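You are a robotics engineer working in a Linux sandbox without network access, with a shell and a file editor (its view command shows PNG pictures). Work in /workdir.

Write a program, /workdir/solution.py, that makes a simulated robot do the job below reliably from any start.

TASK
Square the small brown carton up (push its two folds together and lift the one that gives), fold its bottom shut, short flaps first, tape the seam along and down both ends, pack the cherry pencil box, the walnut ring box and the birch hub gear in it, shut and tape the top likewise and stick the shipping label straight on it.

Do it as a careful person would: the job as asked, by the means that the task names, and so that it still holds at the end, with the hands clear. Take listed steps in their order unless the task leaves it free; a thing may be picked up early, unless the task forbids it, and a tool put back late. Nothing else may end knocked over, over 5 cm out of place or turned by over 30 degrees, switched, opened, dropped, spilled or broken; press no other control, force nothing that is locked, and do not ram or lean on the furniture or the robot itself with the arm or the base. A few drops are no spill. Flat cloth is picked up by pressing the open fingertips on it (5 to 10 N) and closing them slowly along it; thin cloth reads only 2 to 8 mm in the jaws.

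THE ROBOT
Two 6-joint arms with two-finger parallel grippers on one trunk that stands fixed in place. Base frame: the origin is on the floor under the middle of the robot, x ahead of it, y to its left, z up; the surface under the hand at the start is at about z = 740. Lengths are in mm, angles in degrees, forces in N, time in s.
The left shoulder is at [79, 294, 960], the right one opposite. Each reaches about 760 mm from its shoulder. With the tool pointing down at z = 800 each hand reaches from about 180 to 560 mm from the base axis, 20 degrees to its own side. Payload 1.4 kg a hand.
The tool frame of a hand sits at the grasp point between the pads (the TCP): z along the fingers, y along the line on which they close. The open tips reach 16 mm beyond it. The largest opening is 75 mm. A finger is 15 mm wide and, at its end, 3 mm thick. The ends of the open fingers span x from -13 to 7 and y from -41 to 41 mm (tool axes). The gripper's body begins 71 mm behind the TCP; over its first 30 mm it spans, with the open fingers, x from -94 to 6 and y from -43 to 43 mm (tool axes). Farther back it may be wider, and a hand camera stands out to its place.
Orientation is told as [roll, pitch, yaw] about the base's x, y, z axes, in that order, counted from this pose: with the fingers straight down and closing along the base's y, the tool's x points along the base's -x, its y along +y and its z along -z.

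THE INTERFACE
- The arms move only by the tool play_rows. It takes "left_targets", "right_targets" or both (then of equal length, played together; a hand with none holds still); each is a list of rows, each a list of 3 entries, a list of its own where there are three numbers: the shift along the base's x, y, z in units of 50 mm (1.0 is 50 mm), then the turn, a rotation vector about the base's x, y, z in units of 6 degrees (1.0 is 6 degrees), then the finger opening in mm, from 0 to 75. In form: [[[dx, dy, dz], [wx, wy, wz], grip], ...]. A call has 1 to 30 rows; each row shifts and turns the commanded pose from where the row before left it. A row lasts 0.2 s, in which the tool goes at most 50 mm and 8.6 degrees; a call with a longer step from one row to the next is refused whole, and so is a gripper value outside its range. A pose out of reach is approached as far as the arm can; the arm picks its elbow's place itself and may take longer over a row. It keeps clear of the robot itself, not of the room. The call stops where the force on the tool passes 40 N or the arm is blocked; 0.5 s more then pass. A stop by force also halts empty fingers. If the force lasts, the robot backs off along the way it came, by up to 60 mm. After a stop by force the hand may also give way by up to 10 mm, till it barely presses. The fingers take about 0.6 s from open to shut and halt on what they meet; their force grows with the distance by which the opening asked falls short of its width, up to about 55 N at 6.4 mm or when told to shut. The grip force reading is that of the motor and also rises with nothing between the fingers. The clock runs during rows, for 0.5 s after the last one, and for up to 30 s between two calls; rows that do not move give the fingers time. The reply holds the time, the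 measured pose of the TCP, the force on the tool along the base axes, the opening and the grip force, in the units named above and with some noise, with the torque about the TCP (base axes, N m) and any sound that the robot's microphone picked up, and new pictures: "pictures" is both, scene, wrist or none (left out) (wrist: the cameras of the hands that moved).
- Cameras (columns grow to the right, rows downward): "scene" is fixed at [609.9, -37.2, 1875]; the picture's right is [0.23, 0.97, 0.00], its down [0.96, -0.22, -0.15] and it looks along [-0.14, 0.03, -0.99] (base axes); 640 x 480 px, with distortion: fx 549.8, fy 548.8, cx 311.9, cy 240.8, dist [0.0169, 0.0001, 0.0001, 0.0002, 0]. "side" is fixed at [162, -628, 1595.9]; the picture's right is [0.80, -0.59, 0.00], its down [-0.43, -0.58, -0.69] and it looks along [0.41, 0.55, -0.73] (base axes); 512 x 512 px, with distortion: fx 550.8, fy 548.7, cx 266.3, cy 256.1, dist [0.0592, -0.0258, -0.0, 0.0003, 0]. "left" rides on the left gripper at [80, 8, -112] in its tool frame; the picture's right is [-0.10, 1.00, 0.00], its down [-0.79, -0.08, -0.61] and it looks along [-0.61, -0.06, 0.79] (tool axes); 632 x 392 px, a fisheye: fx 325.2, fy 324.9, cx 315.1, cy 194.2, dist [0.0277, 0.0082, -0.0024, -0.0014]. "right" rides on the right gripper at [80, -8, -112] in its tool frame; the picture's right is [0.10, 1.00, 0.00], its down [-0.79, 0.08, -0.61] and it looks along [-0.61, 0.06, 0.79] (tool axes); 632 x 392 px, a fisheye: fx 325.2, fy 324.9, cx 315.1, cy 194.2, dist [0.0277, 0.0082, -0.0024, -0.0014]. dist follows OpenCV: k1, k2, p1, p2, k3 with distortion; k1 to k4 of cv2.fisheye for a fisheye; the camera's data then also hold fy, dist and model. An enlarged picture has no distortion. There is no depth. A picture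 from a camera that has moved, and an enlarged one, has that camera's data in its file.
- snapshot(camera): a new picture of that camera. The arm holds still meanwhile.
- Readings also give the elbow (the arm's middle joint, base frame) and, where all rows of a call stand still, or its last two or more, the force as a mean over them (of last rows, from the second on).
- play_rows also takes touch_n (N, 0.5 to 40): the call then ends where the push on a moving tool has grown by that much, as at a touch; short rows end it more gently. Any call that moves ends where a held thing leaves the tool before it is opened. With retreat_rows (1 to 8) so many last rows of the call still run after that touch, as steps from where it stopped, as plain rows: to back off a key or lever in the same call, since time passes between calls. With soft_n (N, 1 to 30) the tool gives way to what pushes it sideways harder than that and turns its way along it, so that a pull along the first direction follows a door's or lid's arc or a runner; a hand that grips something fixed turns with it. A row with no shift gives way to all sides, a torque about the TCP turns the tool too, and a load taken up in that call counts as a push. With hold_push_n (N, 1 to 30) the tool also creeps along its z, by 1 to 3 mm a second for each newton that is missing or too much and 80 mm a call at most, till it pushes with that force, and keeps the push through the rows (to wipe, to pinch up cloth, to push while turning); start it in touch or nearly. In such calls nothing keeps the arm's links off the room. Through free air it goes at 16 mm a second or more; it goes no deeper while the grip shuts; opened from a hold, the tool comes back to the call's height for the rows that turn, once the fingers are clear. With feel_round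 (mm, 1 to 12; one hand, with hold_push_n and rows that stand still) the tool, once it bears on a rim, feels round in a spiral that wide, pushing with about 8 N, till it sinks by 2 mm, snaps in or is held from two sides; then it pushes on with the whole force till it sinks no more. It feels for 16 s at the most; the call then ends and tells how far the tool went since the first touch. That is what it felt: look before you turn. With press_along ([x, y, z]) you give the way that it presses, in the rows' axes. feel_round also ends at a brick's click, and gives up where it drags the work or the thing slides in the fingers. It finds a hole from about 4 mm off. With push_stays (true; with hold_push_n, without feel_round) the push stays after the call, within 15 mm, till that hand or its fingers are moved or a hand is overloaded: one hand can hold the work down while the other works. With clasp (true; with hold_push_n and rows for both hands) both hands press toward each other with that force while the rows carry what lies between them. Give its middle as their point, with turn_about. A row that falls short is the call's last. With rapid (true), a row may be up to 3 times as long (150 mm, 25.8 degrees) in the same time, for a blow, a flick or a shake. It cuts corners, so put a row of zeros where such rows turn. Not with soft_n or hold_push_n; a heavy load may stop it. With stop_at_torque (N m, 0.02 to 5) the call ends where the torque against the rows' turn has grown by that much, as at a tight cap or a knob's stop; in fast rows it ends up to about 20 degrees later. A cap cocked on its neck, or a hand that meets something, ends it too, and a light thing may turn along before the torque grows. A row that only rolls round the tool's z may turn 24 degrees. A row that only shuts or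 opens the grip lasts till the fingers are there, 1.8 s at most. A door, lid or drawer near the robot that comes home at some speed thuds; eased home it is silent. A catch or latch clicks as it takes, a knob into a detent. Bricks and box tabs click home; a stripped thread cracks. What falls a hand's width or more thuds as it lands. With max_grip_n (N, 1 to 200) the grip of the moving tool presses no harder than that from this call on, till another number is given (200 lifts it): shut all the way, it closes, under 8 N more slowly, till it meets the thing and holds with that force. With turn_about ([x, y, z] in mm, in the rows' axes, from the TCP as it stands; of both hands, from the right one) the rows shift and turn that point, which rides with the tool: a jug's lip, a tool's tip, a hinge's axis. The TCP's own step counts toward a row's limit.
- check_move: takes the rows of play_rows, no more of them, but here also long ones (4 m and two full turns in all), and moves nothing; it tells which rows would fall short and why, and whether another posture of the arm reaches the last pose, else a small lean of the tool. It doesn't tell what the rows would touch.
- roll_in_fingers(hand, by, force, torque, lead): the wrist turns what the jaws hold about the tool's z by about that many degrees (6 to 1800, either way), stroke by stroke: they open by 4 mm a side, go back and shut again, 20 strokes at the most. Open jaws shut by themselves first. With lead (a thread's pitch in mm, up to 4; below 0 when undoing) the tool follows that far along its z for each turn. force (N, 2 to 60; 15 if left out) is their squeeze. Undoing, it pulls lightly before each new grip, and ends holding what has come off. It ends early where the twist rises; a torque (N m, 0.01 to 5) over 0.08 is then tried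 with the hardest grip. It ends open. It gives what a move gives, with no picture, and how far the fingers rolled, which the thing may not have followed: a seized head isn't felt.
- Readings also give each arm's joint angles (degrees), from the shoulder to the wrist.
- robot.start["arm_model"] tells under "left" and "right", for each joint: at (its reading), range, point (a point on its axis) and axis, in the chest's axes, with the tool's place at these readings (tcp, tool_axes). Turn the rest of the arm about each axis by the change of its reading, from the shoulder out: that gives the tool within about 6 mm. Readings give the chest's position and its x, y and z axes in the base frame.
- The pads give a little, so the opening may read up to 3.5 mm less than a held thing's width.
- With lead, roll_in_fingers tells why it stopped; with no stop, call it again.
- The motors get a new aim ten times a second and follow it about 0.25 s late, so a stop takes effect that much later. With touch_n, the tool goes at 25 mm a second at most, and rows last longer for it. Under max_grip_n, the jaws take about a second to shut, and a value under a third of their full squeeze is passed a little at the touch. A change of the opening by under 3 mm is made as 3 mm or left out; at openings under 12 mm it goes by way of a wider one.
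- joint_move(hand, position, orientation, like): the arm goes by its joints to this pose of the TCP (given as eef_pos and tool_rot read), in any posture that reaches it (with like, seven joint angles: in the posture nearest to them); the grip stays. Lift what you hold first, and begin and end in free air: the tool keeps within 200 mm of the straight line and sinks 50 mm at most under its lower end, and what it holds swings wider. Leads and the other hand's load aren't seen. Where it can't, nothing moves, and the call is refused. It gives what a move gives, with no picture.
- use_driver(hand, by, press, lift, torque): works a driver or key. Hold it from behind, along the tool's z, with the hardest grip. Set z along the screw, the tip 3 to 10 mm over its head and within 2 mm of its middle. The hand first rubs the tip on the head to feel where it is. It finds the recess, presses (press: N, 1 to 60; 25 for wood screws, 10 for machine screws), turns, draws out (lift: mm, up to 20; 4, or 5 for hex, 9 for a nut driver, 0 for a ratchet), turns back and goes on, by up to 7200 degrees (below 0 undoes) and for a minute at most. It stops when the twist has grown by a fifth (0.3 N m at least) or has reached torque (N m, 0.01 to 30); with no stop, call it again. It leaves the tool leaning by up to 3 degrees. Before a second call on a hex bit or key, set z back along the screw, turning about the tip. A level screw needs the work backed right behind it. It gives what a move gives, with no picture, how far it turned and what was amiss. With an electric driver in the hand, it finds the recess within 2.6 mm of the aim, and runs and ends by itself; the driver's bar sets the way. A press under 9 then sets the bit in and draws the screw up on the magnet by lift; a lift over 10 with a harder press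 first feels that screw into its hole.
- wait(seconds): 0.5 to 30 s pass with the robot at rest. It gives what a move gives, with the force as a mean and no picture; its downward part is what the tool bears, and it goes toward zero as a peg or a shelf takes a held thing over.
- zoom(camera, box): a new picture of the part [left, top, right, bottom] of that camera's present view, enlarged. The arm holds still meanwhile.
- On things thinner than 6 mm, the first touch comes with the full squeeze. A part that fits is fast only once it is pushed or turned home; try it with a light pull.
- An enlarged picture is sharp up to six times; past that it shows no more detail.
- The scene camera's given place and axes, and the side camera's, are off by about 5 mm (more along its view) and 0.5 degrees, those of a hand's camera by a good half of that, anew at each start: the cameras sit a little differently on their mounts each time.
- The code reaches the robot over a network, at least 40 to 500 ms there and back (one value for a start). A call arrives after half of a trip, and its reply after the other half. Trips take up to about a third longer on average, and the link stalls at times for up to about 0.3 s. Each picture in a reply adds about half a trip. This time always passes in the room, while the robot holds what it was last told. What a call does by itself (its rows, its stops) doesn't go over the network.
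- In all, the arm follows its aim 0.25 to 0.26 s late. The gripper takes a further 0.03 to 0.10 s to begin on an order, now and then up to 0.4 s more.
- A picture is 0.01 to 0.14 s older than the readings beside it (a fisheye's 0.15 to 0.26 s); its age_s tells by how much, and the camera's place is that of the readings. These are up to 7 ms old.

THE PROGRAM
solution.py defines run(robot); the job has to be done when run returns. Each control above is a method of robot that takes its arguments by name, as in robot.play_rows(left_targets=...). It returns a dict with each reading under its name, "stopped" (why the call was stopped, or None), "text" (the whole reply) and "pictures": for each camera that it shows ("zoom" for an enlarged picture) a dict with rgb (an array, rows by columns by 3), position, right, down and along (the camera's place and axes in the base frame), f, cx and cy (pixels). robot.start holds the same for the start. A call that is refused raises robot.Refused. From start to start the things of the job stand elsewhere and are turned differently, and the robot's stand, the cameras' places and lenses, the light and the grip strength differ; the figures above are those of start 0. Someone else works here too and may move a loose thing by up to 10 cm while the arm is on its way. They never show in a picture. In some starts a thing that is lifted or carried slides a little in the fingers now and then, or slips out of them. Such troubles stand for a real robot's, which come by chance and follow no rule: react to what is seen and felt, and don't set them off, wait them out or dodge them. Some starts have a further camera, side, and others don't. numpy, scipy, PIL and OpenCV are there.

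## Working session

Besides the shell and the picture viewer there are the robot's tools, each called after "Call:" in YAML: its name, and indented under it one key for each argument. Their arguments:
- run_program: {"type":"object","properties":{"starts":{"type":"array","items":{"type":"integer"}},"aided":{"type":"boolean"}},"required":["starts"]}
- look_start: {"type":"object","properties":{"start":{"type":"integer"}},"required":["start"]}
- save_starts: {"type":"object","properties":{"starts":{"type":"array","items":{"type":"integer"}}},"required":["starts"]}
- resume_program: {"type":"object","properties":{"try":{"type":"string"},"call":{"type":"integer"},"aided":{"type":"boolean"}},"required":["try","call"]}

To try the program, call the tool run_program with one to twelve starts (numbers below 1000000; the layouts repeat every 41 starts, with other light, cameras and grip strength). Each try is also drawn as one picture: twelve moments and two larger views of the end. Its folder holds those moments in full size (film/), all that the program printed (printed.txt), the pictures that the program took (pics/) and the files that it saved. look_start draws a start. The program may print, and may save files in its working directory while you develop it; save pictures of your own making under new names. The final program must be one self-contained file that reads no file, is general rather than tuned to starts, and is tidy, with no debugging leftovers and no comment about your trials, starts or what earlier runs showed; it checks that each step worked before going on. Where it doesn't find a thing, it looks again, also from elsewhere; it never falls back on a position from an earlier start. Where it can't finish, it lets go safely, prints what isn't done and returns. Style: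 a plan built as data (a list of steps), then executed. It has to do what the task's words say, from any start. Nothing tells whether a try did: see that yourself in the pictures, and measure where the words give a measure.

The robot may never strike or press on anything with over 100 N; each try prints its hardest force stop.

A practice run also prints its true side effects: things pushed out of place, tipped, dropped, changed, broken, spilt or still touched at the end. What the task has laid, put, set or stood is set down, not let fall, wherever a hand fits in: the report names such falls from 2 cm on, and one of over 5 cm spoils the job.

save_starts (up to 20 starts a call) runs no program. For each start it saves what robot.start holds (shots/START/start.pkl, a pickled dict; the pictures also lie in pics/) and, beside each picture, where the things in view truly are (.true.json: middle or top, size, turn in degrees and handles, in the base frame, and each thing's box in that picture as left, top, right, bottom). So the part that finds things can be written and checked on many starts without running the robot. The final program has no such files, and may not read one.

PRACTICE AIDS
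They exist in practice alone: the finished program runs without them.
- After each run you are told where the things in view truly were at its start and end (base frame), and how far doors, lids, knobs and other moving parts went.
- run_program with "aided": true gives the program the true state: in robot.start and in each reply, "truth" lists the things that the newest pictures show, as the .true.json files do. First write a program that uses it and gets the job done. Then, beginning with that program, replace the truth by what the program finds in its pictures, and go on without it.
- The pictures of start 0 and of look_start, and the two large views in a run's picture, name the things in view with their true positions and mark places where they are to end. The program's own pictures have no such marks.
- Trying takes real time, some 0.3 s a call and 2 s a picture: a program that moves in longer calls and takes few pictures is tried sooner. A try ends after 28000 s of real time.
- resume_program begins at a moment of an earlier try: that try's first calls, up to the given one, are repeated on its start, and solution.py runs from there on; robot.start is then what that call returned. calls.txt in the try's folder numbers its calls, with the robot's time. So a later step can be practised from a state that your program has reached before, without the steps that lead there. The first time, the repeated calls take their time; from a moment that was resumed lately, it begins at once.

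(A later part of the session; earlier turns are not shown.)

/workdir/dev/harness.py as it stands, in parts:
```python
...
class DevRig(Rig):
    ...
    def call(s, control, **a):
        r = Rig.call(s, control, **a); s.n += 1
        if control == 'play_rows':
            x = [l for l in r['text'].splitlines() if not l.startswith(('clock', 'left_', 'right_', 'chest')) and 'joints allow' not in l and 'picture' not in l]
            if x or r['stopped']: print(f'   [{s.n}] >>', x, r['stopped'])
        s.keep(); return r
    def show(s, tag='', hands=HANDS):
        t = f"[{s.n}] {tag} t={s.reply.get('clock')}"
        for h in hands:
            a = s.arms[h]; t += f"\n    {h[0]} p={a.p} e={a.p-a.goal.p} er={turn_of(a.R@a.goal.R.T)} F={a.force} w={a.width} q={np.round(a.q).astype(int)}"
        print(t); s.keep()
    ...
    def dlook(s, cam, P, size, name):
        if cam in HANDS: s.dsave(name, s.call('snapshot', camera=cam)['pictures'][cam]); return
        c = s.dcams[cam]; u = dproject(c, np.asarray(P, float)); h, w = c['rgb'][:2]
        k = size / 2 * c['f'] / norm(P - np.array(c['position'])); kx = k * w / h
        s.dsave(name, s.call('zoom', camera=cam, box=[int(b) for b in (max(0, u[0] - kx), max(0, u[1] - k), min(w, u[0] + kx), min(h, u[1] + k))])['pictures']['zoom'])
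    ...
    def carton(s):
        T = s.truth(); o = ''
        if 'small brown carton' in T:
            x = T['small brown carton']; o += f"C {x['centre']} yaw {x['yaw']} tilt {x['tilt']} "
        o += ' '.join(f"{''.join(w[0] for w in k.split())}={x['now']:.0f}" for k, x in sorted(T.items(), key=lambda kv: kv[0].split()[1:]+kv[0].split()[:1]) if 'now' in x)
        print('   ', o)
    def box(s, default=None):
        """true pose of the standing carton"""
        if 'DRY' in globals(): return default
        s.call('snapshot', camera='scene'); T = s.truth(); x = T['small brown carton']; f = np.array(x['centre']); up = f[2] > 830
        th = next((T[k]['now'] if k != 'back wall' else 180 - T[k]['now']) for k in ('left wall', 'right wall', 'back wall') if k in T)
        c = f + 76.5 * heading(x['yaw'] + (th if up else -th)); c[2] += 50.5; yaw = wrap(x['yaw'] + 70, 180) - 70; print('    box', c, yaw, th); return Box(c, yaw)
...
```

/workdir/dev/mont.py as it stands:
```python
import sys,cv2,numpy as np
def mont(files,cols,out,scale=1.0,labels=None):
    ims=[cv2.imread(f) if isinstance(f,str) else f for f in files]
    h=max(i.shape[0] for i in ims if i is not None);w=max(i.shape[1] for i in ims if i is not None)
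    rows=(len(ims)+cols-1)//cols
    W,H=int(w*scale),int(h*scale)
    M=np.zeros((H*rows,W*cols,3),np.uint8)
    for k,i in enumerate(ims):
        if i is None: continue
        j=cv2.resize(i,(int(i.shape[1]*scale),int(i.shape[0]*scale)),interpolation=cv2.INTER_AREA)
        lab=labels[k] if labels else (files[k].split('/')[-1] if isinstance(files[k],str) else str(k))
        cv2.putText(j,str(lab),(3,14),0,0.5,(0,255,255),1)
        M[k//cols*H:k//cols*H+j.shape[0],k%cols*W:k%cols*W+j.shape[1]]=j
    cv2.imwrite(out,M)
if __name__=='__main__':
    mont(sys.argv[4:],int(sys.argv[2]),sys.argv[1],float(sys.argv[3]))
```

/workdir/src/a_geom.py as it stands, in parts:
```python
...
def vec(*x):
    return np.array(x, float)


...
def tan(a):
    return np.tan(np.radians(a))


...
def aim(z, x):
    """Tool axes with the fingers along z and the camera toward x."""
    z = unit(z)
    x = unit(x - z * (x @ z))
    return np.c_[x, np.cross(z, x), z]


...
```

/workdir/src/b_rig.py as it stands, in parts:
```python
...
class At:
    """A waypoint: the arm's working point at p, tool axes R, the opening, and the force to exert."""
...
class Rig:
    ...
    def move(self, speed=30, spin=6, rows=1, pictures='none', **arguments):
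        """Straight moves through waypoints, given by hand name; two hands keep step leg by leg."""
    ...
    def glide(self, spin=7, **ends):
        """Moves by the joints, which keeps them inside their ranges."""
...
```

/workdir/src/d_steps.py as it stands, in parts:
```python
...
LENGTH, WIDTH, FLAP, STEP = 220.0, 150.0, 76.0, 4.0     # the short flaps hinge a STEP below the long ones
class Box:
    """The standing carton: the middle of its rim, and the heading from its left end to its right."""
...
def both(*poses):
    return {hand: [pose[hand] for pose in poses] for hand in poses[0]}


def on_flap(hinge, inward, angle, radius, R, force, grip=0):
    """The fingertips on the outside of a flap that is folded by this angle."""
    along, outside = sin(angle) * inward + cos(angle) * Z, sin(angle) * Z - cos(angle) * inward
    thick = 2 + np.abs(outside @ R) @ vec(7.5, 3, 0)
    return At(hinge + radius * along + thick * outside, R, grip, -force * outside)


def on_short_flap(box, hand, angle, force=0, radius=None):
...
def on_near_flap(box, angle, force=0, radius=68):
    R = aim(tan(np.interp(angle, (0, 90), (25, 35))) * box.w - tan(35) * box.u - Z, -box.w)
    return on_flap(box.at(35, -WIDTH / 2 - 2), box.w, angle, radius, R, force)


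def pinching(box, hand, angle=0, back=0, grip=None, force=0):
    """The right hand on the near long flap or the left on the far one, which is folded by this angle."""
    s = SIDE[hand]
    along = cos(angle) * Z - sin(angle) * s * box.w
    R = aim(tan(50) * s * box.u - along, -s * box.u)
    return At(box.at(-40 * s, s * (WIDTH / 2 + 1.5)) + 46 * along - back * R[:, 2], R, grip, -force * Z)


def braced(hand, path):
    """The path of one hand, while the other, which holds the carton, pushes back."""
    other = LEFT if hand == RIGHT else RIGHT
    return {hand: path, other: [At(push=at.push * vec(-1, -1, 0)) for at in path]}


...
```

```bash
cd /workdir; cat dev/harness.py dev/e.py dev/x.sh dev/dry.py dev/last.sh; tail -30 runs/039_start22/calls.txt | cut -c1-200
```

```text
# ---- dev harness
import pickle, json, traceback, sys
np.set_printoptions(precision=1, suppress=True, linewidth=220)
_log = open('log.txt', 'a') if __name__ == '<run_path>' else None
_print = print
def print(*a): _print(*a, file=_log, flush=True)
def dproject(c, P):
    d = P - c['position']; return np.stack([c['cx'] + c['f'] * (d @ c['right']) / (d @ c['along']), c['cy'] + c['f'] * (d @ c['down']) / (d @ c['along'])], -1)
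def _enc(o):
    if type(o).__module__ in ('<run_path>', '__main__', __name__) and hasattr(o, '__dict__') and not callable(o): return ('__obj__', type(o).__name__, _enc(o.__dict__))
    if isinstance(o, dict): return {k: _enc(v) for k, v in o.items()}
    if isinstance(o, list): return [_enc(v) for v in o]
    return o
def _dec(o):
    if isinstance(o, tuple) and len(o) == 3 and isinstance(o[0], str) and o[0] == '__obj__':
        x = object.__new__(globals()[o[1]]); x.__dict__.update(_dec(o[2])); return x
    if isinstance(o, dict): return {k: _dec(v) for k, v in o.items()}
    if isinstance(o, list): return [_dec(v) for v in o]
    return o
class DevRig(Rig):
    def __init__(s, robot, resume=None):
        Rig.__init__(s, robot); s.n = 0; s.mem = {}; s.states = {}
        if resume:
            st = pickle.load(open(f'/workdir/runs/{resume[0]}/states.pkl', 'rb')); s.states = {k: v for k, v in st.items() if k <= resume[1]}
            d = _dec(pickle.loads(st[resume[1]])); s.arms, s.mem, s.n = d['arms'], d['mem'], resume[1]; s.left, s.right = s.arms[LEFT], s.arms[RIGHT]; s.dcams = st[-1]
        else: s.dcams = s.states[-1] = {k: {**robot.start['pictures'][k], 'rgb': robot.start['pictures'][k]['rgb'].shape} for k in ('scene', 'side') if k in robot.start['pictures']}
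    def keep(s):
        s.states[s.n] = pickle.dumps(_enc(dict(arms=s.arms, mem=s.mem))); pickle.dump(s.states, open('states.pkl', 'wb'))
    def call(s, control, **a):
        r = Rig.call(s, control, **a); s.n += 1
        if control == 'play_rows':
            x = [l for l in r['text'].splitlines() if not l.startswith(('clock', 'left_', 'right_', 'chest')) and 'joints allow' not in l and 'picture' not in l]
            if x or r['stopped']: print(f'   [{s.n}] >>', x, r['stopped'])
        s.keep(); return r
    def show(s, tag='', hands=HANDS):
        t = f"[{s.n}] {tag} t={s.reply.get('clock')}"
        for h in hands:
            a = s.arms[h]; t += f"\n    {h[0]} p={a.p} e={a.p-a.goal.p} er={turn_of(a.R@a.goal.R.T)} F={a.force} w={a.width} q={np.round(a.q).astype(int)}"
        print(t); s.keep()
    def dsave(s, name, p):
        cv2.imwrite(f'v{s.n:03d}_{name}.png', p['rgb'][:, :, ::-1])
        pickle.dump(dict(cam={k: v for k, v in p.items() if k != 'rgb'}, truth=s.reply.get('truth'), arms=_enc(s.arms)), open(f'v{s.n:03d}_{name}.pkl', 'wb'))
    def dlook(s, cam, P, size, name):
        if cam in HANDS: s.dsave(name, s.call('snapshot', camera=cam)['pictures'][cam]); return
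        c = s.dcams[cam]; u = dproject(c, np.asarray(P, float)); h, w = c['rgb'][:2]
        k = size / 2 * c['f'] / norm(P - np.array(c['position'])); kx = k * w / h
        s.dsave(name, s.call('zoom', camera=cam, box=[int(b) for b in (max(0, u[0] - kx), max(0, u[1] - k), min(w, u[0] + kx), min(h, u[1] + k))])['pictures']['zoom'])
    def truth(s):
        t = s.reply.get('truth') or []
        if isinstance(t, dict): t = t['things']
        return {x['name'].replace('small brown carton ', ''): x for x in t}
    def carton(s):
        T = s.truth(); o = ''
        if 'small brown carton' in T:
            x = T['small brown carton']; o += f"C {x['centre']} yaw {x['yaw']} tilt {x['tilt']} "
        o += ' '.join(f"{''.join(w[0] for w in k.split())}={x['now']:.0f}" for k, x in sorted(T.items(), key=lambda kv: kv[0].split()[1:]+kv[0].split()[:1]) if 'now' in x)
        print('   ', o)
    def box(s, default=None):
        """true pose of the standing carton"""
        if 'DRY' in globals(): return default
        s.call('snapshot', camera='scene'); T = s.truth(); x = T['small brown carton']; f = np.array(x['centre']); up = f[2] > 830
        th = next((T[k]['now'] if k != 'back wall' else 180 - T[k]['now']) for k in ('left wall', 'right wall', 'back wall') if k in T)
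        c = f + 76.5 * heading(x['yaw'] + (th if up else -th)); c[2] += 50.5; yaw = wrap(x['yaw'] + 70, 180) - 70; print('    box', c, yaw, th); return Box(c, yaw)
def run(robot):
    try: exp(robot)
    except Exception: print(traceback.format_exc()[-700:])
def exp(robot):
    b = DevRig(robot,('029_start22',42)); L,R_=b.left,b.right
    def see(n): b.dlook('scene',vec(420,10,913),480,n); b.carton()
    def st(n): 
        b.show(n)
        if 'DRY' not in globals(): b.call('snapshot',camera='scene'); b.carton()
    B=Box(vec(412,0,917),-106); P=pinching_short_flap
    b.move(**{h:At(b.arms[h].goal.p-SIDE[h]*vec(35,90)[int(h==RIGHT)]*heading(-70)+170*Z) for h in HANDS})
    b.glide(left=P(B,LEFT,0,55,50)); b.move(15,left=P(B,LEFT)); b.move(rows=4,left=At(grip=0))
    b.move(8,4,left=[P(B,LEFT,a,force=2) for a in (10,25,40,54)]); b.show('bent'); see('bent')
    b.move(8,6,left=[P(B,LEFT,a,force=1) for a in (40,27,12)])
    B2=Box(vec(420,15,917),-72)
    b.move(15,4,left=P(B2,LEFT,12)); b.move(rows=3,left=At(grip=30)); b.move(left=P(B2,LEFT,12,50)); b.glide(left=on_short_flap(B2,LEFT,-45,0,130))
    B=b.box(B2); b.carton()
    b.glide(right=P(B,RIGHT,0,55,50)); b.move(15,right=P(B,RIGHT)); b.move(rows=4,right=At(grip=0))
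    b.move(8,4,right=[P(B,RIGHT,a,force=2) for a in (10,25,40,54)]); b.show('bent'); see('bent')
    b.move(8,6,right=[P(B,RIGHT,a,force=1) for a in (40,27)]);  b.move(rows=3,right=At(grip=30)); b.move(right=P(B,RIGHT,27,50)); b.glide(right=on_short_flap(B,RIGHT,-10,0,110))
    B=b.box(B); b.mem['B']=B; b.carton()
    sh=lambda a,f=0,r=None:{LEFT:on_short_flap(B,LEFT,a,f,r),RIGHT:on_short_flap(B,RIGHT,min(a,92),f,r)}
    b.move(15,**both(sh(-5,0,75),sh(12))); 
    b.move(8,**both(*[sh(a,f) for a,f in ((25,.5),(38,2.5),(50,4.2),(65,4.2),(80,4),(92,4))])); st('92')
    b.move(8,**both(*[sh(a,f) for a,f in ((110,4),(130,4),(148,4))])); 
    b.move(10,**both(*[sh(a,f) for a,f in ((130,3),(110,2.5),(92,2.5))])); b.move(15,left=[on_short_flap(B,LEFT,60),on_short_flap(B,LEFT,25,0,130)]); see('rel')
    B=b.box(B); b.mem['B']=B
    b.glide(left=pinching(B,LEFT,0,65,50)); b.move(15,left=pinching(B,LEFT)); b.move(rows=4,left=At(grip=0)); b.show('pinch')
    b.move(8,4,left=[pinching(B,LEFT,a,force=4) for a in (10,20,30)]); b.show('30'); see('30')
    b.move(8,4,left=[pinching(B,LEFT,a,force=4) for a in (45,60,70)]); b.show('70'); see('70')
#!/bin/bash
cd /workdir; cat src/[a-z]_*.py dev/harness.py dev/e.py > solution.py; python3 -m py_compile solution.py
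import sys,os,pickle,builtins
os.makedirs('/tmp/dry',exist_ok=True); os.chdir('/tmp/dry')
G={'__name__':'dry'}; exec(compile(open('/workdir/solution.py').read(),'solution.py','exec'),G); globals().update({k:v for k,v in G.items() if k not in('print','__name__')})
G['print']=lambda *a: None; G['DRY']=True
class Fake:
    start=pickle.load(open(f'/workdir/shots/{sys.argv[1] if len(sys.argv)>1 else 22}/start.pkl','rb')); Refused=RuntimeError
def play(s,paths,pictures='none',**kw):
    o=f"line {[f.lineno for f in traceback.extract_stack() if f.name=='exp'][-1]-L0}: "; B={}
    for h in HANDS:
        a=s.arms[h]; path=paths.get(h,[a.goal]); q=np.array([a.joints(at) for at in path]); B[h]=arm_balls(h,q,path[-1].grip)
        if h in paths:
            m=np.minimum(q-LIMITS[:,0],LIMITS[:,1]-q).min(0); o+=f"{h[0]} n={len(q)} lee={m.min():.0f}(J{m.argmin()+1}) trunk={gap_to_trunk(B[h]).min():.0f} table={(B[h][...,2]-B[h][...,3]).min()-740:.0f} dq={np.abs(np.diff(np.vstack([a.q,q]),axis=0)).max():.0f} | "
            for at in path: a.sent=a.command(at)
            a.tcp,a.R=a.meant; a.width=a.grip
    print(o+f"arms={gap_between(B[LEFT],B[RIGHT]).min():.0f}"); return {'stopped':None,'text':''}
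D=G['DevRig']; D.play=play; D.dlook=lambda *a:None; D.carton=lambda *a:None; D.keep=lambda s:None
L0=G['exp'].__code__.co_firstlineno-1
G['exp'](Fake())
#!/bin/bash
# print the newest run's output and build a montage of its saved pictures
cd /workdir; rm -f dev/t.png; d=$(ls -d runs/* | sort | tail -1); echo $d; cut -c1-260 $d/log.txt | tail -${3:-80}
ls $d/v*.png >/dev/null 2>&1 && python3 dev/mont.py dev/t.png ${1:-3} ${2:-1.0} $d/v*.png
35 58.4 s play_rows
36 58.7 s zoom
37 61.3 s play_rows
38 61.6 s zoom
39 64.6 s play_rows
40 64.9 s zoom
41 67.7 s play_rows
42 68.0 s zoom
43 70.2 s play_rows
44 72.2 s play_rows
45 73.8 s play_rows
46 75.3 s play_rows
47 79.0 s play_rows
48 79.2 s zoom
49 81.9 s play_rows
50 84.5 s play_rows
51 85.8 s play_rows
52 86.9 s play_rows
53 91.7 s play_rows
54 91.9 s snapshot
55 94.4 s play_rows
56 96.0 s play_rows
57 97.8 s play_rows
58 101.8 s play_rows
59 102.0 s zoom
60 104.1 s play_rows
61 105.5 s play_rows
62 106.8 s play_rows
63 111.1 s play_rows
64 111.4 s snapshot
```

```bash
cd /workdir; cat > dev/e.py <<'EOF'
def exp(robot):
    b = DevRig(robot,('039_start22',58)); L,R_=b.left,b.right
    def see(n): b.dlook('scene',vec(420,10,913),480,n); b.carton()
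    def st(n): 
        b.show(n)
        if 'DRY' not in globals(): b.call('snapshot',camera='scene'); b.carton()
    B=Box(vec(424.8,45.2,916.5),-69); P=pinching_short_flap
    b.move(8,6,right=[P(B,RIGHT,a,force=1) for a in (40,27,22)]);  b.move(rows=3,right=At(grip=30)); st('open'); b.move(20,right=P(B,RIGHT,22,85)); see('back')
    b.move(right=on_short_flap(B,RIGHT,-5,0,125)); 
    B=b.box(B); b.mem['B']=B; b.carton()
    sh=lambda a,f=0,r=None:{LEFT:on_short_flap(B,LEFT,a,f,r),RIGHT:on_short_flap(B,RIGHT,min(a,92),f,r)}
    b.move(15,**both(sh(-5,0,75),sh(12))); 
    b.move(8,**both(*[sh(a,f) for a,f in ((25,.5),(38,2.5),(50,4.2),(65,4.2),(80,4),(92,4))])); st('92')
    b.move(8,**both(*[sh(a,f) for a,f in ((110,4),(130,4),(148,4))])); 
    b.move(10,**both(*[sh(a,f) for a,f in ((130,3),(110,2.5),(92,2.5))])); b.move(15,left=[on_short_flap(B,LEFT,60),on_short_flap(B,LEFT,25,0,130)]); see('rel')
    B=b.box(B); b.mem['B']=B
    b.glide(left=pinching(B,LEFT,0,65,50)); b.move(15,left=pinching(B,LEFT)); b.move(rows=4,left=At(grip=0)); b.show('pinch')
    b.move(8,4,left=[pinching(B,LEFT,a,force=4) for a in (10,20,30)]); b.show('30'); see('30')
    b.move(8,4,left=[pinching(B,LEFT,a,force=4) for a in (45,60,70)]); b.show('70'); see('70')
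EOF
dev/x.sh; python3 dev/dry.py
```

```text
line 8: r n=7 lee=29(J4) trunk=149 table=198 dq=5 | arms=39
line 8: r n=3 lee=39(J4) trunk=149 table=207 dq=0 | arms=124
line 8: r n=5 lee=23(J4) trunk=145 table=221 dq=4 | arms=114
line 9: r n=15 lee=28(J4) trunk=136 table=280 dq=7 | arms=117
line 12: l n=6 lee=38(J4) trunk=127 table=239 dq=3 | r n=6 lee=32(J6) trunk=139 table=239 dq=4 | arms=120
line 13: l n=15 lee=44(J4) trunk=130 table=176 dq=2 | r n=15 lee=35(J4) trunk=141 table=176 dq=1 | arms=40
line 14: l n=9 lee=46(J4) trunk=136 table=124 dq=2 | r n=9 lee=35(J4) trunk=149 table=176 dq=0 | arms=33
line 15: l n=7 lee=48(J4) trunk=135 table=132 dq=3 | r n=7 lee=35(J4) trunk=149 table=176 dq=0 | arms=33
line 15: l n=9 lee=33(J4) trunk=132 table=186 dq=4 | arms=43
line 17: l n=6 lee=34(J4) trunk=133 table=262 dq=6 | arms=80
line 17: l n=5 lee=43(J4) trunk=138 table=220 dq=3 | arms=81
line 17: l n=4 lee=48(J5) trunk=140 table=220 dq=0 | arms=95
line 18: l n=9 lee=49(J3) trunk=121 table=213 dq=4 | arms=65
line 19: l n=11 lee=20(J3) trunk=71 table=173 dq=7 | arms=61
```

Call:
resume_program:
  try: "039_start22"
  call: 58
  aided: true

```text
start 22: the program ran to its end; ended at 139 s after 22 calls; force stops 0; side effects: order carton right bottom is still touched; order carton front bottom is still touched; order carton left bottom is still touched; picture: runs/040_start22/film.png
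truly, at the start (base frame, mm): small brown carton middle [445.0, 52.0, 742.0], turned -90.0 degrees; cherry pencil box middle [417.0, 385.0, 757.0], turned -13.0 degrees; small brown carton inside top [400.0, 52.0, 818.0], turned -90.0 degrees; walnut ring box middle [461.0, 268.0, 760.0], turned 17.0 degrees; birch hub gear middle [591.0, 228.0, 754.0], turned -50.0 degrees; shipping label middle [590.0, -333.0, 815.0], turned -90.0 degrees; small brown carton back bottom flap middle [356.0, -98.0, 751.0], turned to 0.0 degrees (shut 90.0, open 0.0); small brown carton right bottom flap middle [360.0, -133.0, 744.0], turned to -0.0 degrees (shut 90.0, open 0.0); small brown carton front bottom flap middle [356.0, 52.0, 742.0], turned to 0.0 degrees (shut 90.0, open 0.0); small brown carton back wall middle [445.0, -98.0, 751.0], turned to 178.0 degrees (shut 90.0, open 0.0); small brown carton left bottom flap middle [360.0, 87.0, 748.0], turned to 0.0 degrees (shut 90.0, open 0.0); small brown carton right wall middle [445.0, -133.0, 744.0], turned to 2.0 degrees (shut 90.0, open 0.0); small brown carton left wall middle [445.0, 87.0, 748.0], turned to 2.0 degrees (shut 90.0, open 0.0); small brown carton back top flap middle [534.0, -98.0, 751.0], turned to 0.0 degrees (shut 90.0, open 0.0); small brown carton right top flap middle [530.0, -133.0, 744.0], turned to -0.0 degrees (shut 90.0, open 0.0); small brown carton front top flap middle [534.0, 52.0, 742.0], turned to 0.0 degrees (shut 90.0, open 0.0)
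truly, at the end (base frame, mm): small brown carton middle [341.0, 15.0, 866.0], turned -73.0 degrees; cherry pencil box middle [417.0, 385.0, 757.0], turned -13.0 degrees; small brown carton inside top [414.0, 38.0, 911.0], turned -73.0 degrees; walnut ring box middle [461.0, 268.0, 760.0], turned 17.0 degrees; birch hub gear middle [591.0, 228.0, 754.0], turned -50.0 degrees; shipping label middle [590.0, -333.0, 815.0], turned -90.0 degrees; small brown carton right bottom flap middle [439.0, -34.0, 908.0], turned to 98.2 degrees (shut 90.0, open 0.0); small brown carton left bottom flap middle [392.0, 106.0, 912.0], turned to 91.5 degrees (shut 90.0, open 0.0); small brown carton right wall middle [449.0, -71.0, 866.0], turned to 87.9 degrees (shut 90.0, open 0.0); small brown carton back bottom flap middle [497.0, 59.0, 954.0], turned to -11.9 degrees (shut 90.0, open 0.0); small brown carton left wall middle [382.0, 143.0, 866.0], turned to 87.9 degrees (shut 90.0, open 0.0); small brown carton back wall middle [489.0, 56.0, 866.0], turned to 92.1 degrees (shut 90.0, open 0.0); small brown carton front bottom flap middle [332.0, 13.0, 954.0], turned to -14.7 degrees (shut 90.0, open 0.0); small brown carton right top flap middle [448.0, -70.0, 781.0], turned to 1.3 degrees (shut 90.0, open 0.0); small brown carton left top flap middle [382.0, 144.0, 781.0], turned to -1.3 degrees (shut 90.0, open 0.0); small brown carton front top flap middle [340.0, 15.0, 778.0], turned to -1.1 degrees (shut 90.0, open 0.0)
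truly, parts that move: small brown carton back bottom flap turns from 90 (shut) to 0 (open) degrees: 0 at the start, -15.8 to 0 on the way, -11.9 at the end; small brown carton right bottom flap turns from 90 (shut) to 0 (open) degrees: -0 at the start, -2.2 to 98.2 on the way, 98.2 at the end; small brown carton front bottom flap turns from 90 (shut) to 0 (open) degrees: 0 at the start, -14.7 to 0.2 on the way, -14.7 at the end; small brown carton back wall turns from 90 (shut) to 0 (open) degrees: 178 at the start, 86.8 to 178 on the way, 92.1 at the end; small brown carton left bottom flap turns from 90 (shut) to 0 (open) degrees: 0 at the start, -0.8 to 163.3 on the way, 91.5 at the end; small brown carton right wall turns from 90 (shut) to 0 (open) degrees: 2 at the start, 2 to 93.2 on the way, 87.9 at the end; small brown carton left wall turns from 90 (shut) to 0 (open) degrees: 2 at the start, 2 to 93.2 on the way, 87.9 at the end; small brown carton back top flap turns from 90 (shut) to 0 (open) degrees: 0 at the start, -1.2 to 2.6 on the way, -0.3 at the end
```

```bash
cd /workdir; dev/last.sh 2 0.8
```

```text
runs/040_start22
[60] open t=105.9
    l p=[ 356.1  213.2 1001.1] e=[ 0.6 -0.3  2.9] er=[-0.2 -0.6  0.3] F=[ 2.  -2.   1.9] w=0.0 q=[ 18 -16 115  51  82 -56]
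    r p=[469.3 -39.4 959.2] e=[-0.5 -0.9  4. ] er=[-0.7  0.   0.6] F=[0.  0.  1.4] w=29.4 q=[ 43  31  73  49 120   8]
    C [345.0, 18.0, 866.0] yaw -64.0 tilt 90 bbf=-8 fbf=0 lbf=22 rbf=22 btf=1 ftf=2 rtf=1 bw=95 lw=85 rw=85
    C [345.0, 18.0, 866.0] yaw -64.0 tilt 90 bbf=-8 fbf=0 lbf=22 rbf=22 ftf=2 ltf=-1 rtf=1 bw=95 lw=85 rw=85
    box [416.6  44.9 916.5] -64.0 84.6
    C [345.0, 18.0, 866.0] yaw -64.0 tilt 90 bbf=-8 fbf=0 lbf=22 rbf=22 ftf=2 ltf=-1 rtf=1 bw=95 lw=85 rw=85
[67] 92 t=118.3
    l p=[394.9  85.8 915. ] e=[-0.8 -2.1 -2.1] er=[-0.   0.5 -0.2] F=[-0.3 -1.9  5. ] w=0.0 q=[ 29   6 114  28  76 -33]
    r p=[430.1  -3.4 918.5] e=[6.  1.3 1.3] er=[ 0.4 -1.6  0.5] F=[ 1.  -1.2  5.3] w=0.0 q=[ 31  32  77  58  57 -84]
    C [342.0, 13.0, 866.0] yaw -66.0 tilt 90 bbf=-8 fbf=-2 lbf=107 rbf=94 btf=-1 ltf=-1 rtf=1 bw=92 lw=88 rw=88
    C [341.0, 12.0, 866.0] yaw -66.0 tilt 90 bbf=-8 fbf=-1 lbf=87 rbf=96 btf=-1 ftf=3 rtf=1 bw=88 lw=92 rw=92
    box [409.5  46.  916.5] -66.0 92.4
[76] pinch t=132.3
    l p=[464.5 113.5 962.5] e=[ 1.4 -0.1  0. ] er=[-0.1  0.   0.2] F=[3.9 0.3 1.2] w=0.0 q=[ 13  12 102  30  52 -40]
    r p=[426.6  -6.9 916.8] e=[ 2.5 -2.2 -0.4] er=[-0.2 -0.5 -0. ] F=[3.4 2.4 1.8] w=0.0 q=[ 31  32  77  58  57 -84]
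[77] 30 t=134.9
    l p=[428.2 110.5 933.2] e=[-13.9   6.2 -23.1] er=[1.5 5.7 0.3] F=[ 5.6 -1.1  1.5] w=0.0 q=[ 25  -4 130  -1  75 -48]
    r p=[426.5  -7.  916.9] e=[ 2.4 -2.3 -0.3] er=[-0.2 -0.5 -0. ] F=[3.2 3.2 1.7] w=0.0 q=[ 31  32  77  58  57 -84]
    C [349.0, 24.0, 866.0] yaw -76.0 tilt 90 bbf=-12 fbf=-1 lbf=100 rbf=97 ftf=1 ltf=-1 rtf=1 bw=88 lw=92 rw=92
[79] 70 t=138.2
    l p=[434.4 105.3 950.1] e=[10.8  9.2 17.8] er=[-4.  -2.3  3.1] F=[ 0.3  7.9 14.8] w=0.0 q=[ 40   8 158 -62 102 -72]
    r p=[425.5 -12.1 915.4] e=[ 1.4 -7.5 -1.8] er=[-1.2  0.  -0.5] F=[3.2 1.9 2.6] w=0.0 q=[ 31  32  77  58  57 -84]
    C [341.0, 16.0, 866.0] yaw -73.0 tilt 90 bbf=-12 fbf=-15 lbf=92 rbf=98 ftf=-1 ltf=-1 rtf=1 bw=92 lw=88 rw=88
```

View /workdir/dev/t.png

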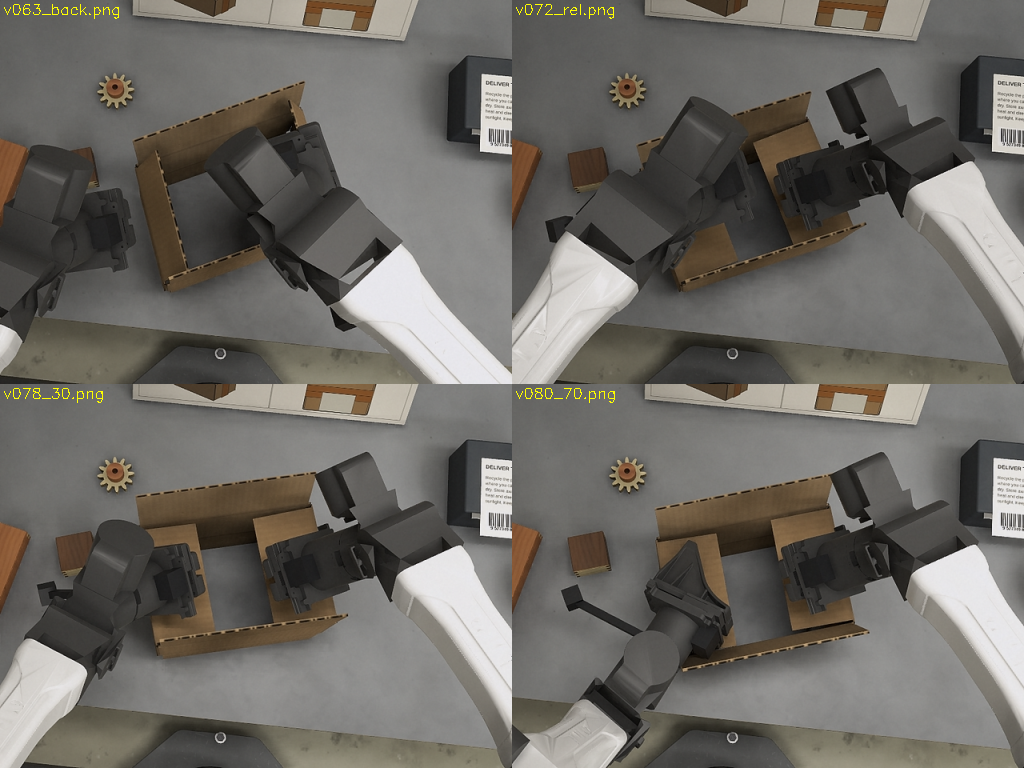

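```bash
cd /workdir; ls runs/040_start22 runs/040_start22/film; tail -24 runs/040_start22/calls.txt
```

```text
runs/040_start22:
calls.txt
film
film.png
log.txt
pics
printed.txt
solution.py
states.pkl
v063_back.pkl
v063_back.png
v072_rel.pkl
v072_rel.png
v078_30.pkl
v078_30.png
v080_70.pkl
v080_70.png

runs/040_start22/film:
00_68s.png
01_74s.png
02_84s.png
03_92s.png
04_98s.png
05_104s.png
06_112s.png
07_112s.png
08_118s.png
09_126s.png
10_135s.png
11_139s.png
57 97.8 s play_rows
58 101.8 s play_rows
59 103.9 s play_rows
60 105.9 s play_rows
61 106.1 s snapshot
62 108.0 s play_rows
63 108.2 s zoom
64 112.2 s play_rows
65 112.5 s snapshot
66 114.5 s play_rows
67 118.3 s play_rows
68 118.5 s snapshot
69 121.2 s play_rows
70 123.5 s play_rows
71 126.0 s play_rows
72 126.3 s zoom
73 126.8 s snapshot
74 129.0 s play_rows
75 130.8 s play_rows
76 132.3 s play_rows
77 134.9 s play_rows
78 135.1 s zoom
79 138.2 s play_rows
80 138.4 s zoom
```

View /workdir/runs/040_start22/film.png

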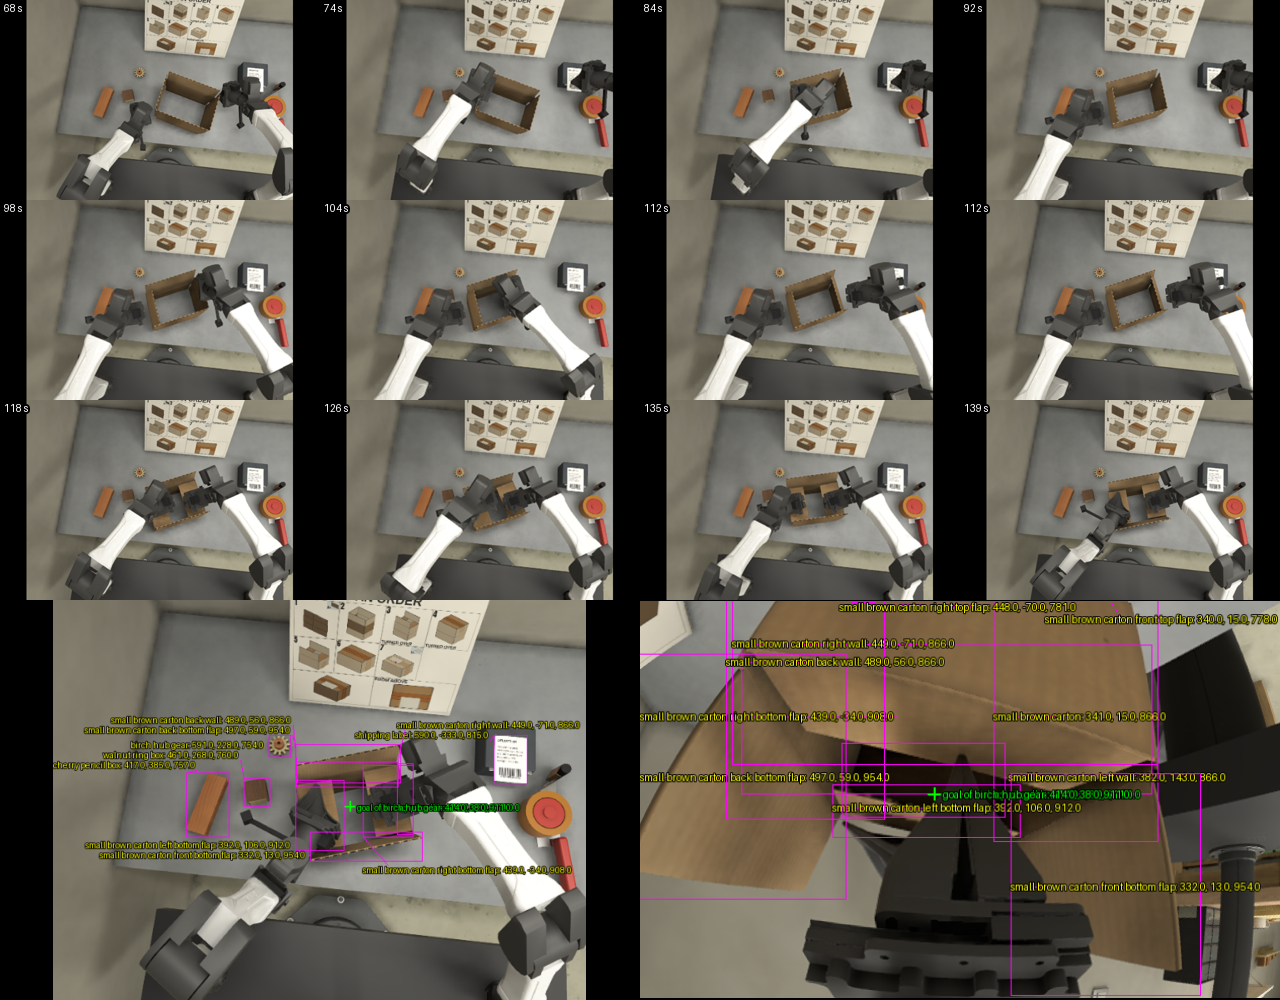

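```bash
cd /workdir; cat > dev/e.py <<'EOF'
def exp(robot):
    b = DevRig(robot,('040_start22',73)); L,R_=b.left,b.right
    def see(n): b.dlook('scene',vec(420,10,913),480,n); b.carton()
    def wr(n,h=LEFT): b.show(n,[h]); b.dlook(h,None,0,n); b.carton()
    B=Box(vec(409.5,46,916.5),-66)
    b.glide(left=pinching(B,LEFT,-5,80,50)); wr('above'); see('above'); b.move(15,left=pinching(B,LEFT,-5)); wr('in'); see('in'); b.move(rows=4,left=At(grip=0)); wr('pinch')
    b.move(8,4,left=[pinching(B,LEFT,a,force=2) for a in (5,12)]); wr('12');
    b.move(8,4,left=[pinching(B,LEFT,a,force=2) for a in (20,30)]); wr('30'); see('30')
EOF
dev/x.sh; python3 dev/dry.py
```

```text
line 6: l n=8 lee=33(J4) trunk=132 table=268 dq=5 | arms=82
line 6: l n=6 lee=38(J4) trunk=136 table=218 dq=3 | arms=88
line 6: l n=4 lee=47(J5) trunk=139 table=220 dq=0 | arms=102
line 7: l n=5 lee=49(J5) trunk=133 table=219 dq=4 | arms=78
line 8: l n=5 lee=45(J3) trunk=114 table=213 dq=4 | arms=69
```

Call:
resume_program:
  try: "040_start22"
  call: 73
  aided: true

```text
start 22: the program ran to its end; ended at 139 s after 13 calls; force stops 0; side effects: order carton back bottom is still touched; order carton right bottom is still touched; picture: runs/041_start22/film.png
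truly, at the start (base frame, mm): small brown carton middle [445.0, 52.0, 742.0], turned -90.0 degrees; cherry pencil box middle [417.0, 385.0, 757.0], turned -13.0 degrees; small brown carton inside top [400.0, 52.0, 818.0], turned -90.0 degrees; walnut ring box middle [461.0, 268.0, 760.0], turned 17.0 degrees; birch hub gear middle [591.0, 228.0, 754.0], turned -50.0 degrees; shipping label middle [590.0, -333.0, 815.0], turned -90.0 degrees; small brown carton back bottom flap middle [356.0, -98.0, 751.0], turned to 0.0 degrees (shut 90.0, open 0.0); small brown carton right bottom flap middle [360.0, -133.0, 744.0], turned to -0.0 degrees (shut 90.0, open 0.0); small brown carton front bottom flap middle [356.0, 52.0, 742.0], turned to 0.0 degrees (shut 90.0, open 0.0); small brown carton back wall middle [445.0, -98.0, 751.0], turned to 178.0 degrees (shut 90.0, open 0.0); small brown carton left bottom flap middle [360.0, 87.0, 748.0], turned to 0.0 degrees (shut 90.0, open 0.0); small brown carton right wall middle [445.0, -133.0, 744.0], turned to 2.0 degrees (shut 90.0, open 0.0); small brown carton left wall middle [445.0, 87.0, 748.0], turned to 2.0 degrees (shut 90.0, open 0.0); small brown carton back top flap middle [534.0, -98.0, 751.0], turned to 0.0 degrees (shut 90.0, open 0.0); small brown carton right top flap middle [530.0, -133.0, 744.0], turned to -0.0 degrees (shut 90.0, open 0.0); small brown carton front top flap middle [534.0, 52.0, 742.0], turned to 0.0 degrees (shut 90.0, open 0.0)
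truly, at the end (base frame, mm): small brown carton middle [342.0, 14.0, 866.0], turned -66.0 degrees; cherry pencil box middle [417.0, 385.0, 757.0], turned -13.0 degrees; small brown carton inside top [412.0, 44.0, 911.0], turned -66.0 degrees; walnut ring box middle [461.0, 268.0, 760.0], turned 17.0 degrees; birch hub gear middle [591.0, 228.0, 754.0], turned -50.0 degrees; shipping label middle [590.0, -333.0, 815.0], turned -90.0 degrees; small brown carton right bottom flap middle [440.0, -22.0, 909.0], turned to 96.2 degrees (shut 90.0, open 0.0); small brown carton back bottom flap middle [467.0, 71.0, 952.0], turned to 25.2 degrees (shut 90.0, open 0.0); small brown carton left bottom flap middle [383.0, 114.0, 915.0], turned to 87.1 degrees (shut 90.0, open 0.0); small brown carton right wall middle [456.0, -57.0, 866.0], turned to 91.0 degrees (shut 90.0, open 0.0); small brown carton front bottom flap middle [341.0, 13.0, 955.0], turned to -1.4 degrees (shut 90.0, open 0.0); small brown carton back wall middle [481.0, 78.0, 866.0], turned to 89.0 degrees (shut 90.0, open 0.0); small brown carton left wall middle [367.0, 148.0, 866.0], turned to 91.0 degrees (shut 90.0, open 0.0); small brown carton right top flap middle [456.0, -56.0, 782.0], turned to 1.3 degrees (shut 90.0, open 0.0); small brown carton front top flap middle [342.0, 14.0, 778.0], turned to 0.5 degrees (shut 90.0, open 0.0); small brown carton back top flap middle [481.0, 77.0, 778.0], turned to 0.7 degrees (shut 90.0, open 0.0)
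truly, parts that move: small brown carton back bottom flap turns from 90 (shut) to 0 (open) degrees: 0 at the start, -11.7 to 25.2 on the way, 25.2 at the end; small brown carton right bottom flap turns from 90 (shut) to 0 (open) degrees: -0 at the start, -0 to 96.4 on the way, 96.2 at the end; small brown carton front bottom flap turns from 90 (shut) to 0 (open) degrees: 0 at the start, -1.5 to 0.2 on the way, -1.4 at the end; small brown carton back wall turns from 90 (shut) to 0 (open) degrees: 178 at the start, 87.6 to 178 on the way, 89 at the end; small brown carton left bottom flap turns from 90 (shut) to 0 (open) degrees: 0 at the start, 0 to 163.3 on the way, 87.1 at the end; small brown carton right wall turns from 90 (shut) to 0 (open) degrees: 2 at the start, 2 to 92.4 on the way, 91 at the end; small brown carton left wall turns from 90 (shut) to 0 (open) degrees: 2 at the start, 2 to 92.4 on the way, 91 at the end; small brown carton back top flap turns from 90 (shut) to 0 (open) degrees: 0 at the start, -1.2 to 1.1 on the way, 0.7 at the end
```

```bash
cd /workdir; dev/last.sh 3 0.7
```

```text
runs/041_start22
[74] above t=129.2
    l p=[ 442.2  174.4 1004.7] e=[-3.8  1.3 -8.8] er=[0.6 1.7 0.8] F=[-4.7  0.6 -2.2] w=49.9 q=[  3  11  91  53  45 -50]
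    C [343.0, 15.0, 866.0] yaw -68.0 tilt 90 bbf=-12 fbf=-1 lbf=87 rbf=96 btf=-0 ftf=2 rtf=1 bw=88 lw=92 rw=92
    C [343.0, 15.0, 866.0] yaw -68.0 tilt 90 bbf=-12 fbf=-1 lbf=87 rbf=96 btf=-0 ftf=2 rtf=1 bw=88 lw=92 rw=92
[77] in t=131.9
    l p=[467.8 115.6 962.5] e=[1.  0.3 0.1] er=[-0.2  0.2 -0.1] F=[0.2 0.8 1.6] w=49.9 q=[ 12  16  97  35  49 -40]
    C [343.0, 14.0, 866.0] yaw -68.0 tilt 90 bbf=-12 fbf=-1 lbf=87 rbf=96 btf=-0 ftf=2 rtf=1 bw=88 lw=92 rw=92
    C [343.0, 14.0, 866.0] yaw -68.0 tilt 90 bbf=-12 fbf=-1 lbf=87 rbf=96 btf=-0 ftf=2 rtf=1 bw=88 lw=92 rw=92
[80] pinch t=134.2
    l p=[468.6 114.9 964.8] e=[ 1.8 -0.4  2.5] er=[-0.1 -0.3  0.2] F=[4.5 1.5 3.3] w=2.8 q=[ 12  16  97  35  49 -40]
    C [340.0, 13.0, 866.0] yaw -67.0 tilt 90 bbf=-10 fbf=-1 lbf=87 rbf=96 btf=-0 ftf=2 rtf=1 bw=89 lw=91 rw=91
[82] 12 t=136.3
    l p=[456.6 109.4 970.5] e=[ 2.2 -0.3  9. ] er=[-0.9 -0.2  0.3] F=[ 4.3 -0.3  5.8] w=2.5 q=[ 17   4 114  18  61 -42]
    C [340.0, 13.0, 866.0] yaw -66.0 tilt 90 bbf=7 fbf=-1 lbf=87 rbf=96 btf=-0 ftf=2 rtf=1 bw=89 lw=91 rw=91
[84] 30 t=138.4
    l p=[443.  104.3 972.1] e=[ 0.9  0.  15.7] er=[-1.9 -0.6  0.6] F=[0.3 0.5 9.4] w=2.8 q=[ 25  -4 130  -1  75 -48]
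    C [342.0, 14.0, 866.0] yaw -66.0 tilt 90 bbf=25 fbf=-1 lbf=87 rbf=96 btf=1 ftf=0 rtf=1 bw=89 lw=91 rw=91
    C [342.0, 14.0, 866.0] yaw -66.0 tilt 90 bbf=25 fbf=-1 lbf=87 rbf=96 btf=1 ftf=0 rtf=1 bw=89 lw=91 rw=91
```

View /workdir/dev/t.png

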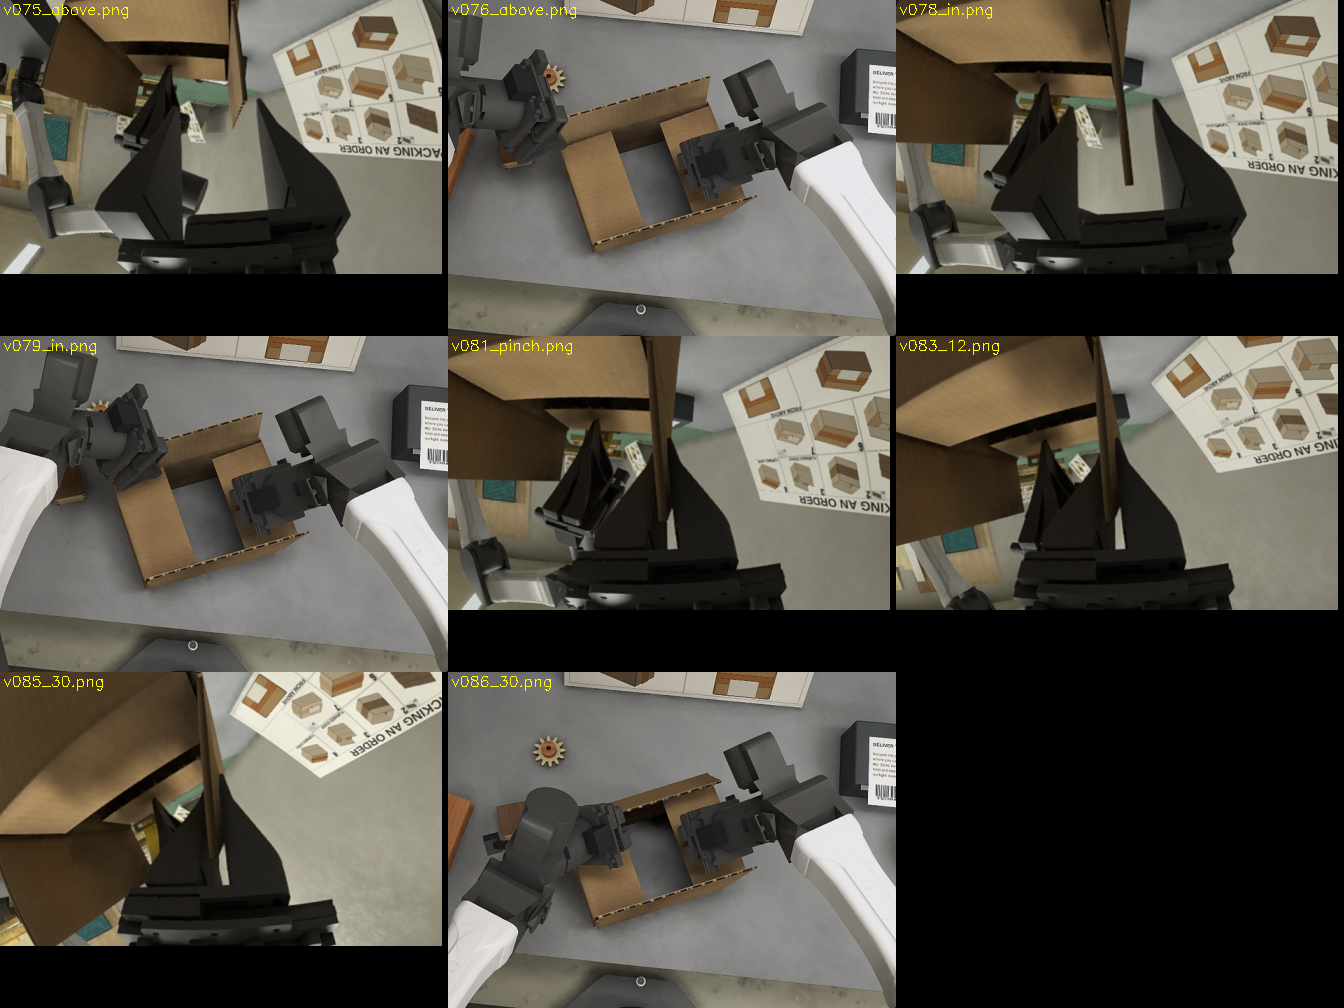

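```bash
cd /workdir
cat >> src/d_steps.py <<'EOF'


def on_far_flap(box, angle, force=0, along=-45, grip=36):
    """The left hand's farther finger on the far long flap; at the end the nearer one is on the near flap."""
    at = on_flap(box.at(along, WIDTH / 2 + 2), -box.w, angle, np.interp(angle, (40, 90), (66, 57)),
                 aim(tan(35) * box.u - Z, -box.u), force, grip)
    at.p = at.p - (grip / 2 + 1.5) * box.w
    return at
EOF
cat > dev/e.py <<'EOF'
def exp(robot):
    b = DevRig(robot,('041_start22',86)); L,R_=b.left,b.right
    def see(n): b.show(n); b.dlook('scene',vec(420,10,913),480,n); b.carton()
    def wr(n,h=LEFT): b.show(n,[h]); b.dlook(h,None,0,n); b.carton()
    B=Box(vec(411,45,916.5),-66)
    b.move(8,4,left=[pinching(B,LEFT,a,force=1) for a in (40,48)]); see('48')
    g=R_.goal; b.move(10,right=At(g.p+12*Z,push=0*Z)); see('off'); b.move(right=At(g.p+110*Z-50*g.R[:,2]*vec(1,1,0)))
    n=on_near_flap(B,-15,0,115); b.move(right=[n,on_near_flap(B,-12,0,70)]); see('near')
    b.move(8,**braced(RIGHT,[on_near_flap(B,a,f) for a,f in ((0,1),(12,3.5),(25,5.5),(45,6))])); see('45')
    b.move(8,**braced(RIGHT,[on_near_flap(B,a,f) for a,f in ((60,6),(75,6),(92,6))])); see('92')
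EOF
dev/x.sh; python3 dev/dry.py
```

```text
line 6: l n=6 lee=31(J3) trunk=85 table=202 dq=4 | arms=65
line 7: r n=2 lee=28(J4) trunk=150 table=182 dq=1 | arms=65
line 7: r n=4 lee=0(J4) trunk=149 table=212 dq=10 | arms=77
line 8: r n=19 lee=3(J4) trunk=132 table=240 dq=6 | arms=90
line 9: l n=11 lee=31(J3) trunk=85 table=202 dq=0 | r n=11 lee=44(J4) trunk=135 table=226 dq=2 | arms=76
line 10: l n=9 lee=31(J3) trunk=85 table=202 dq=0 | r n=9 lee=53(J4) trunk=140 table=178 dq=2 | arms=79
```

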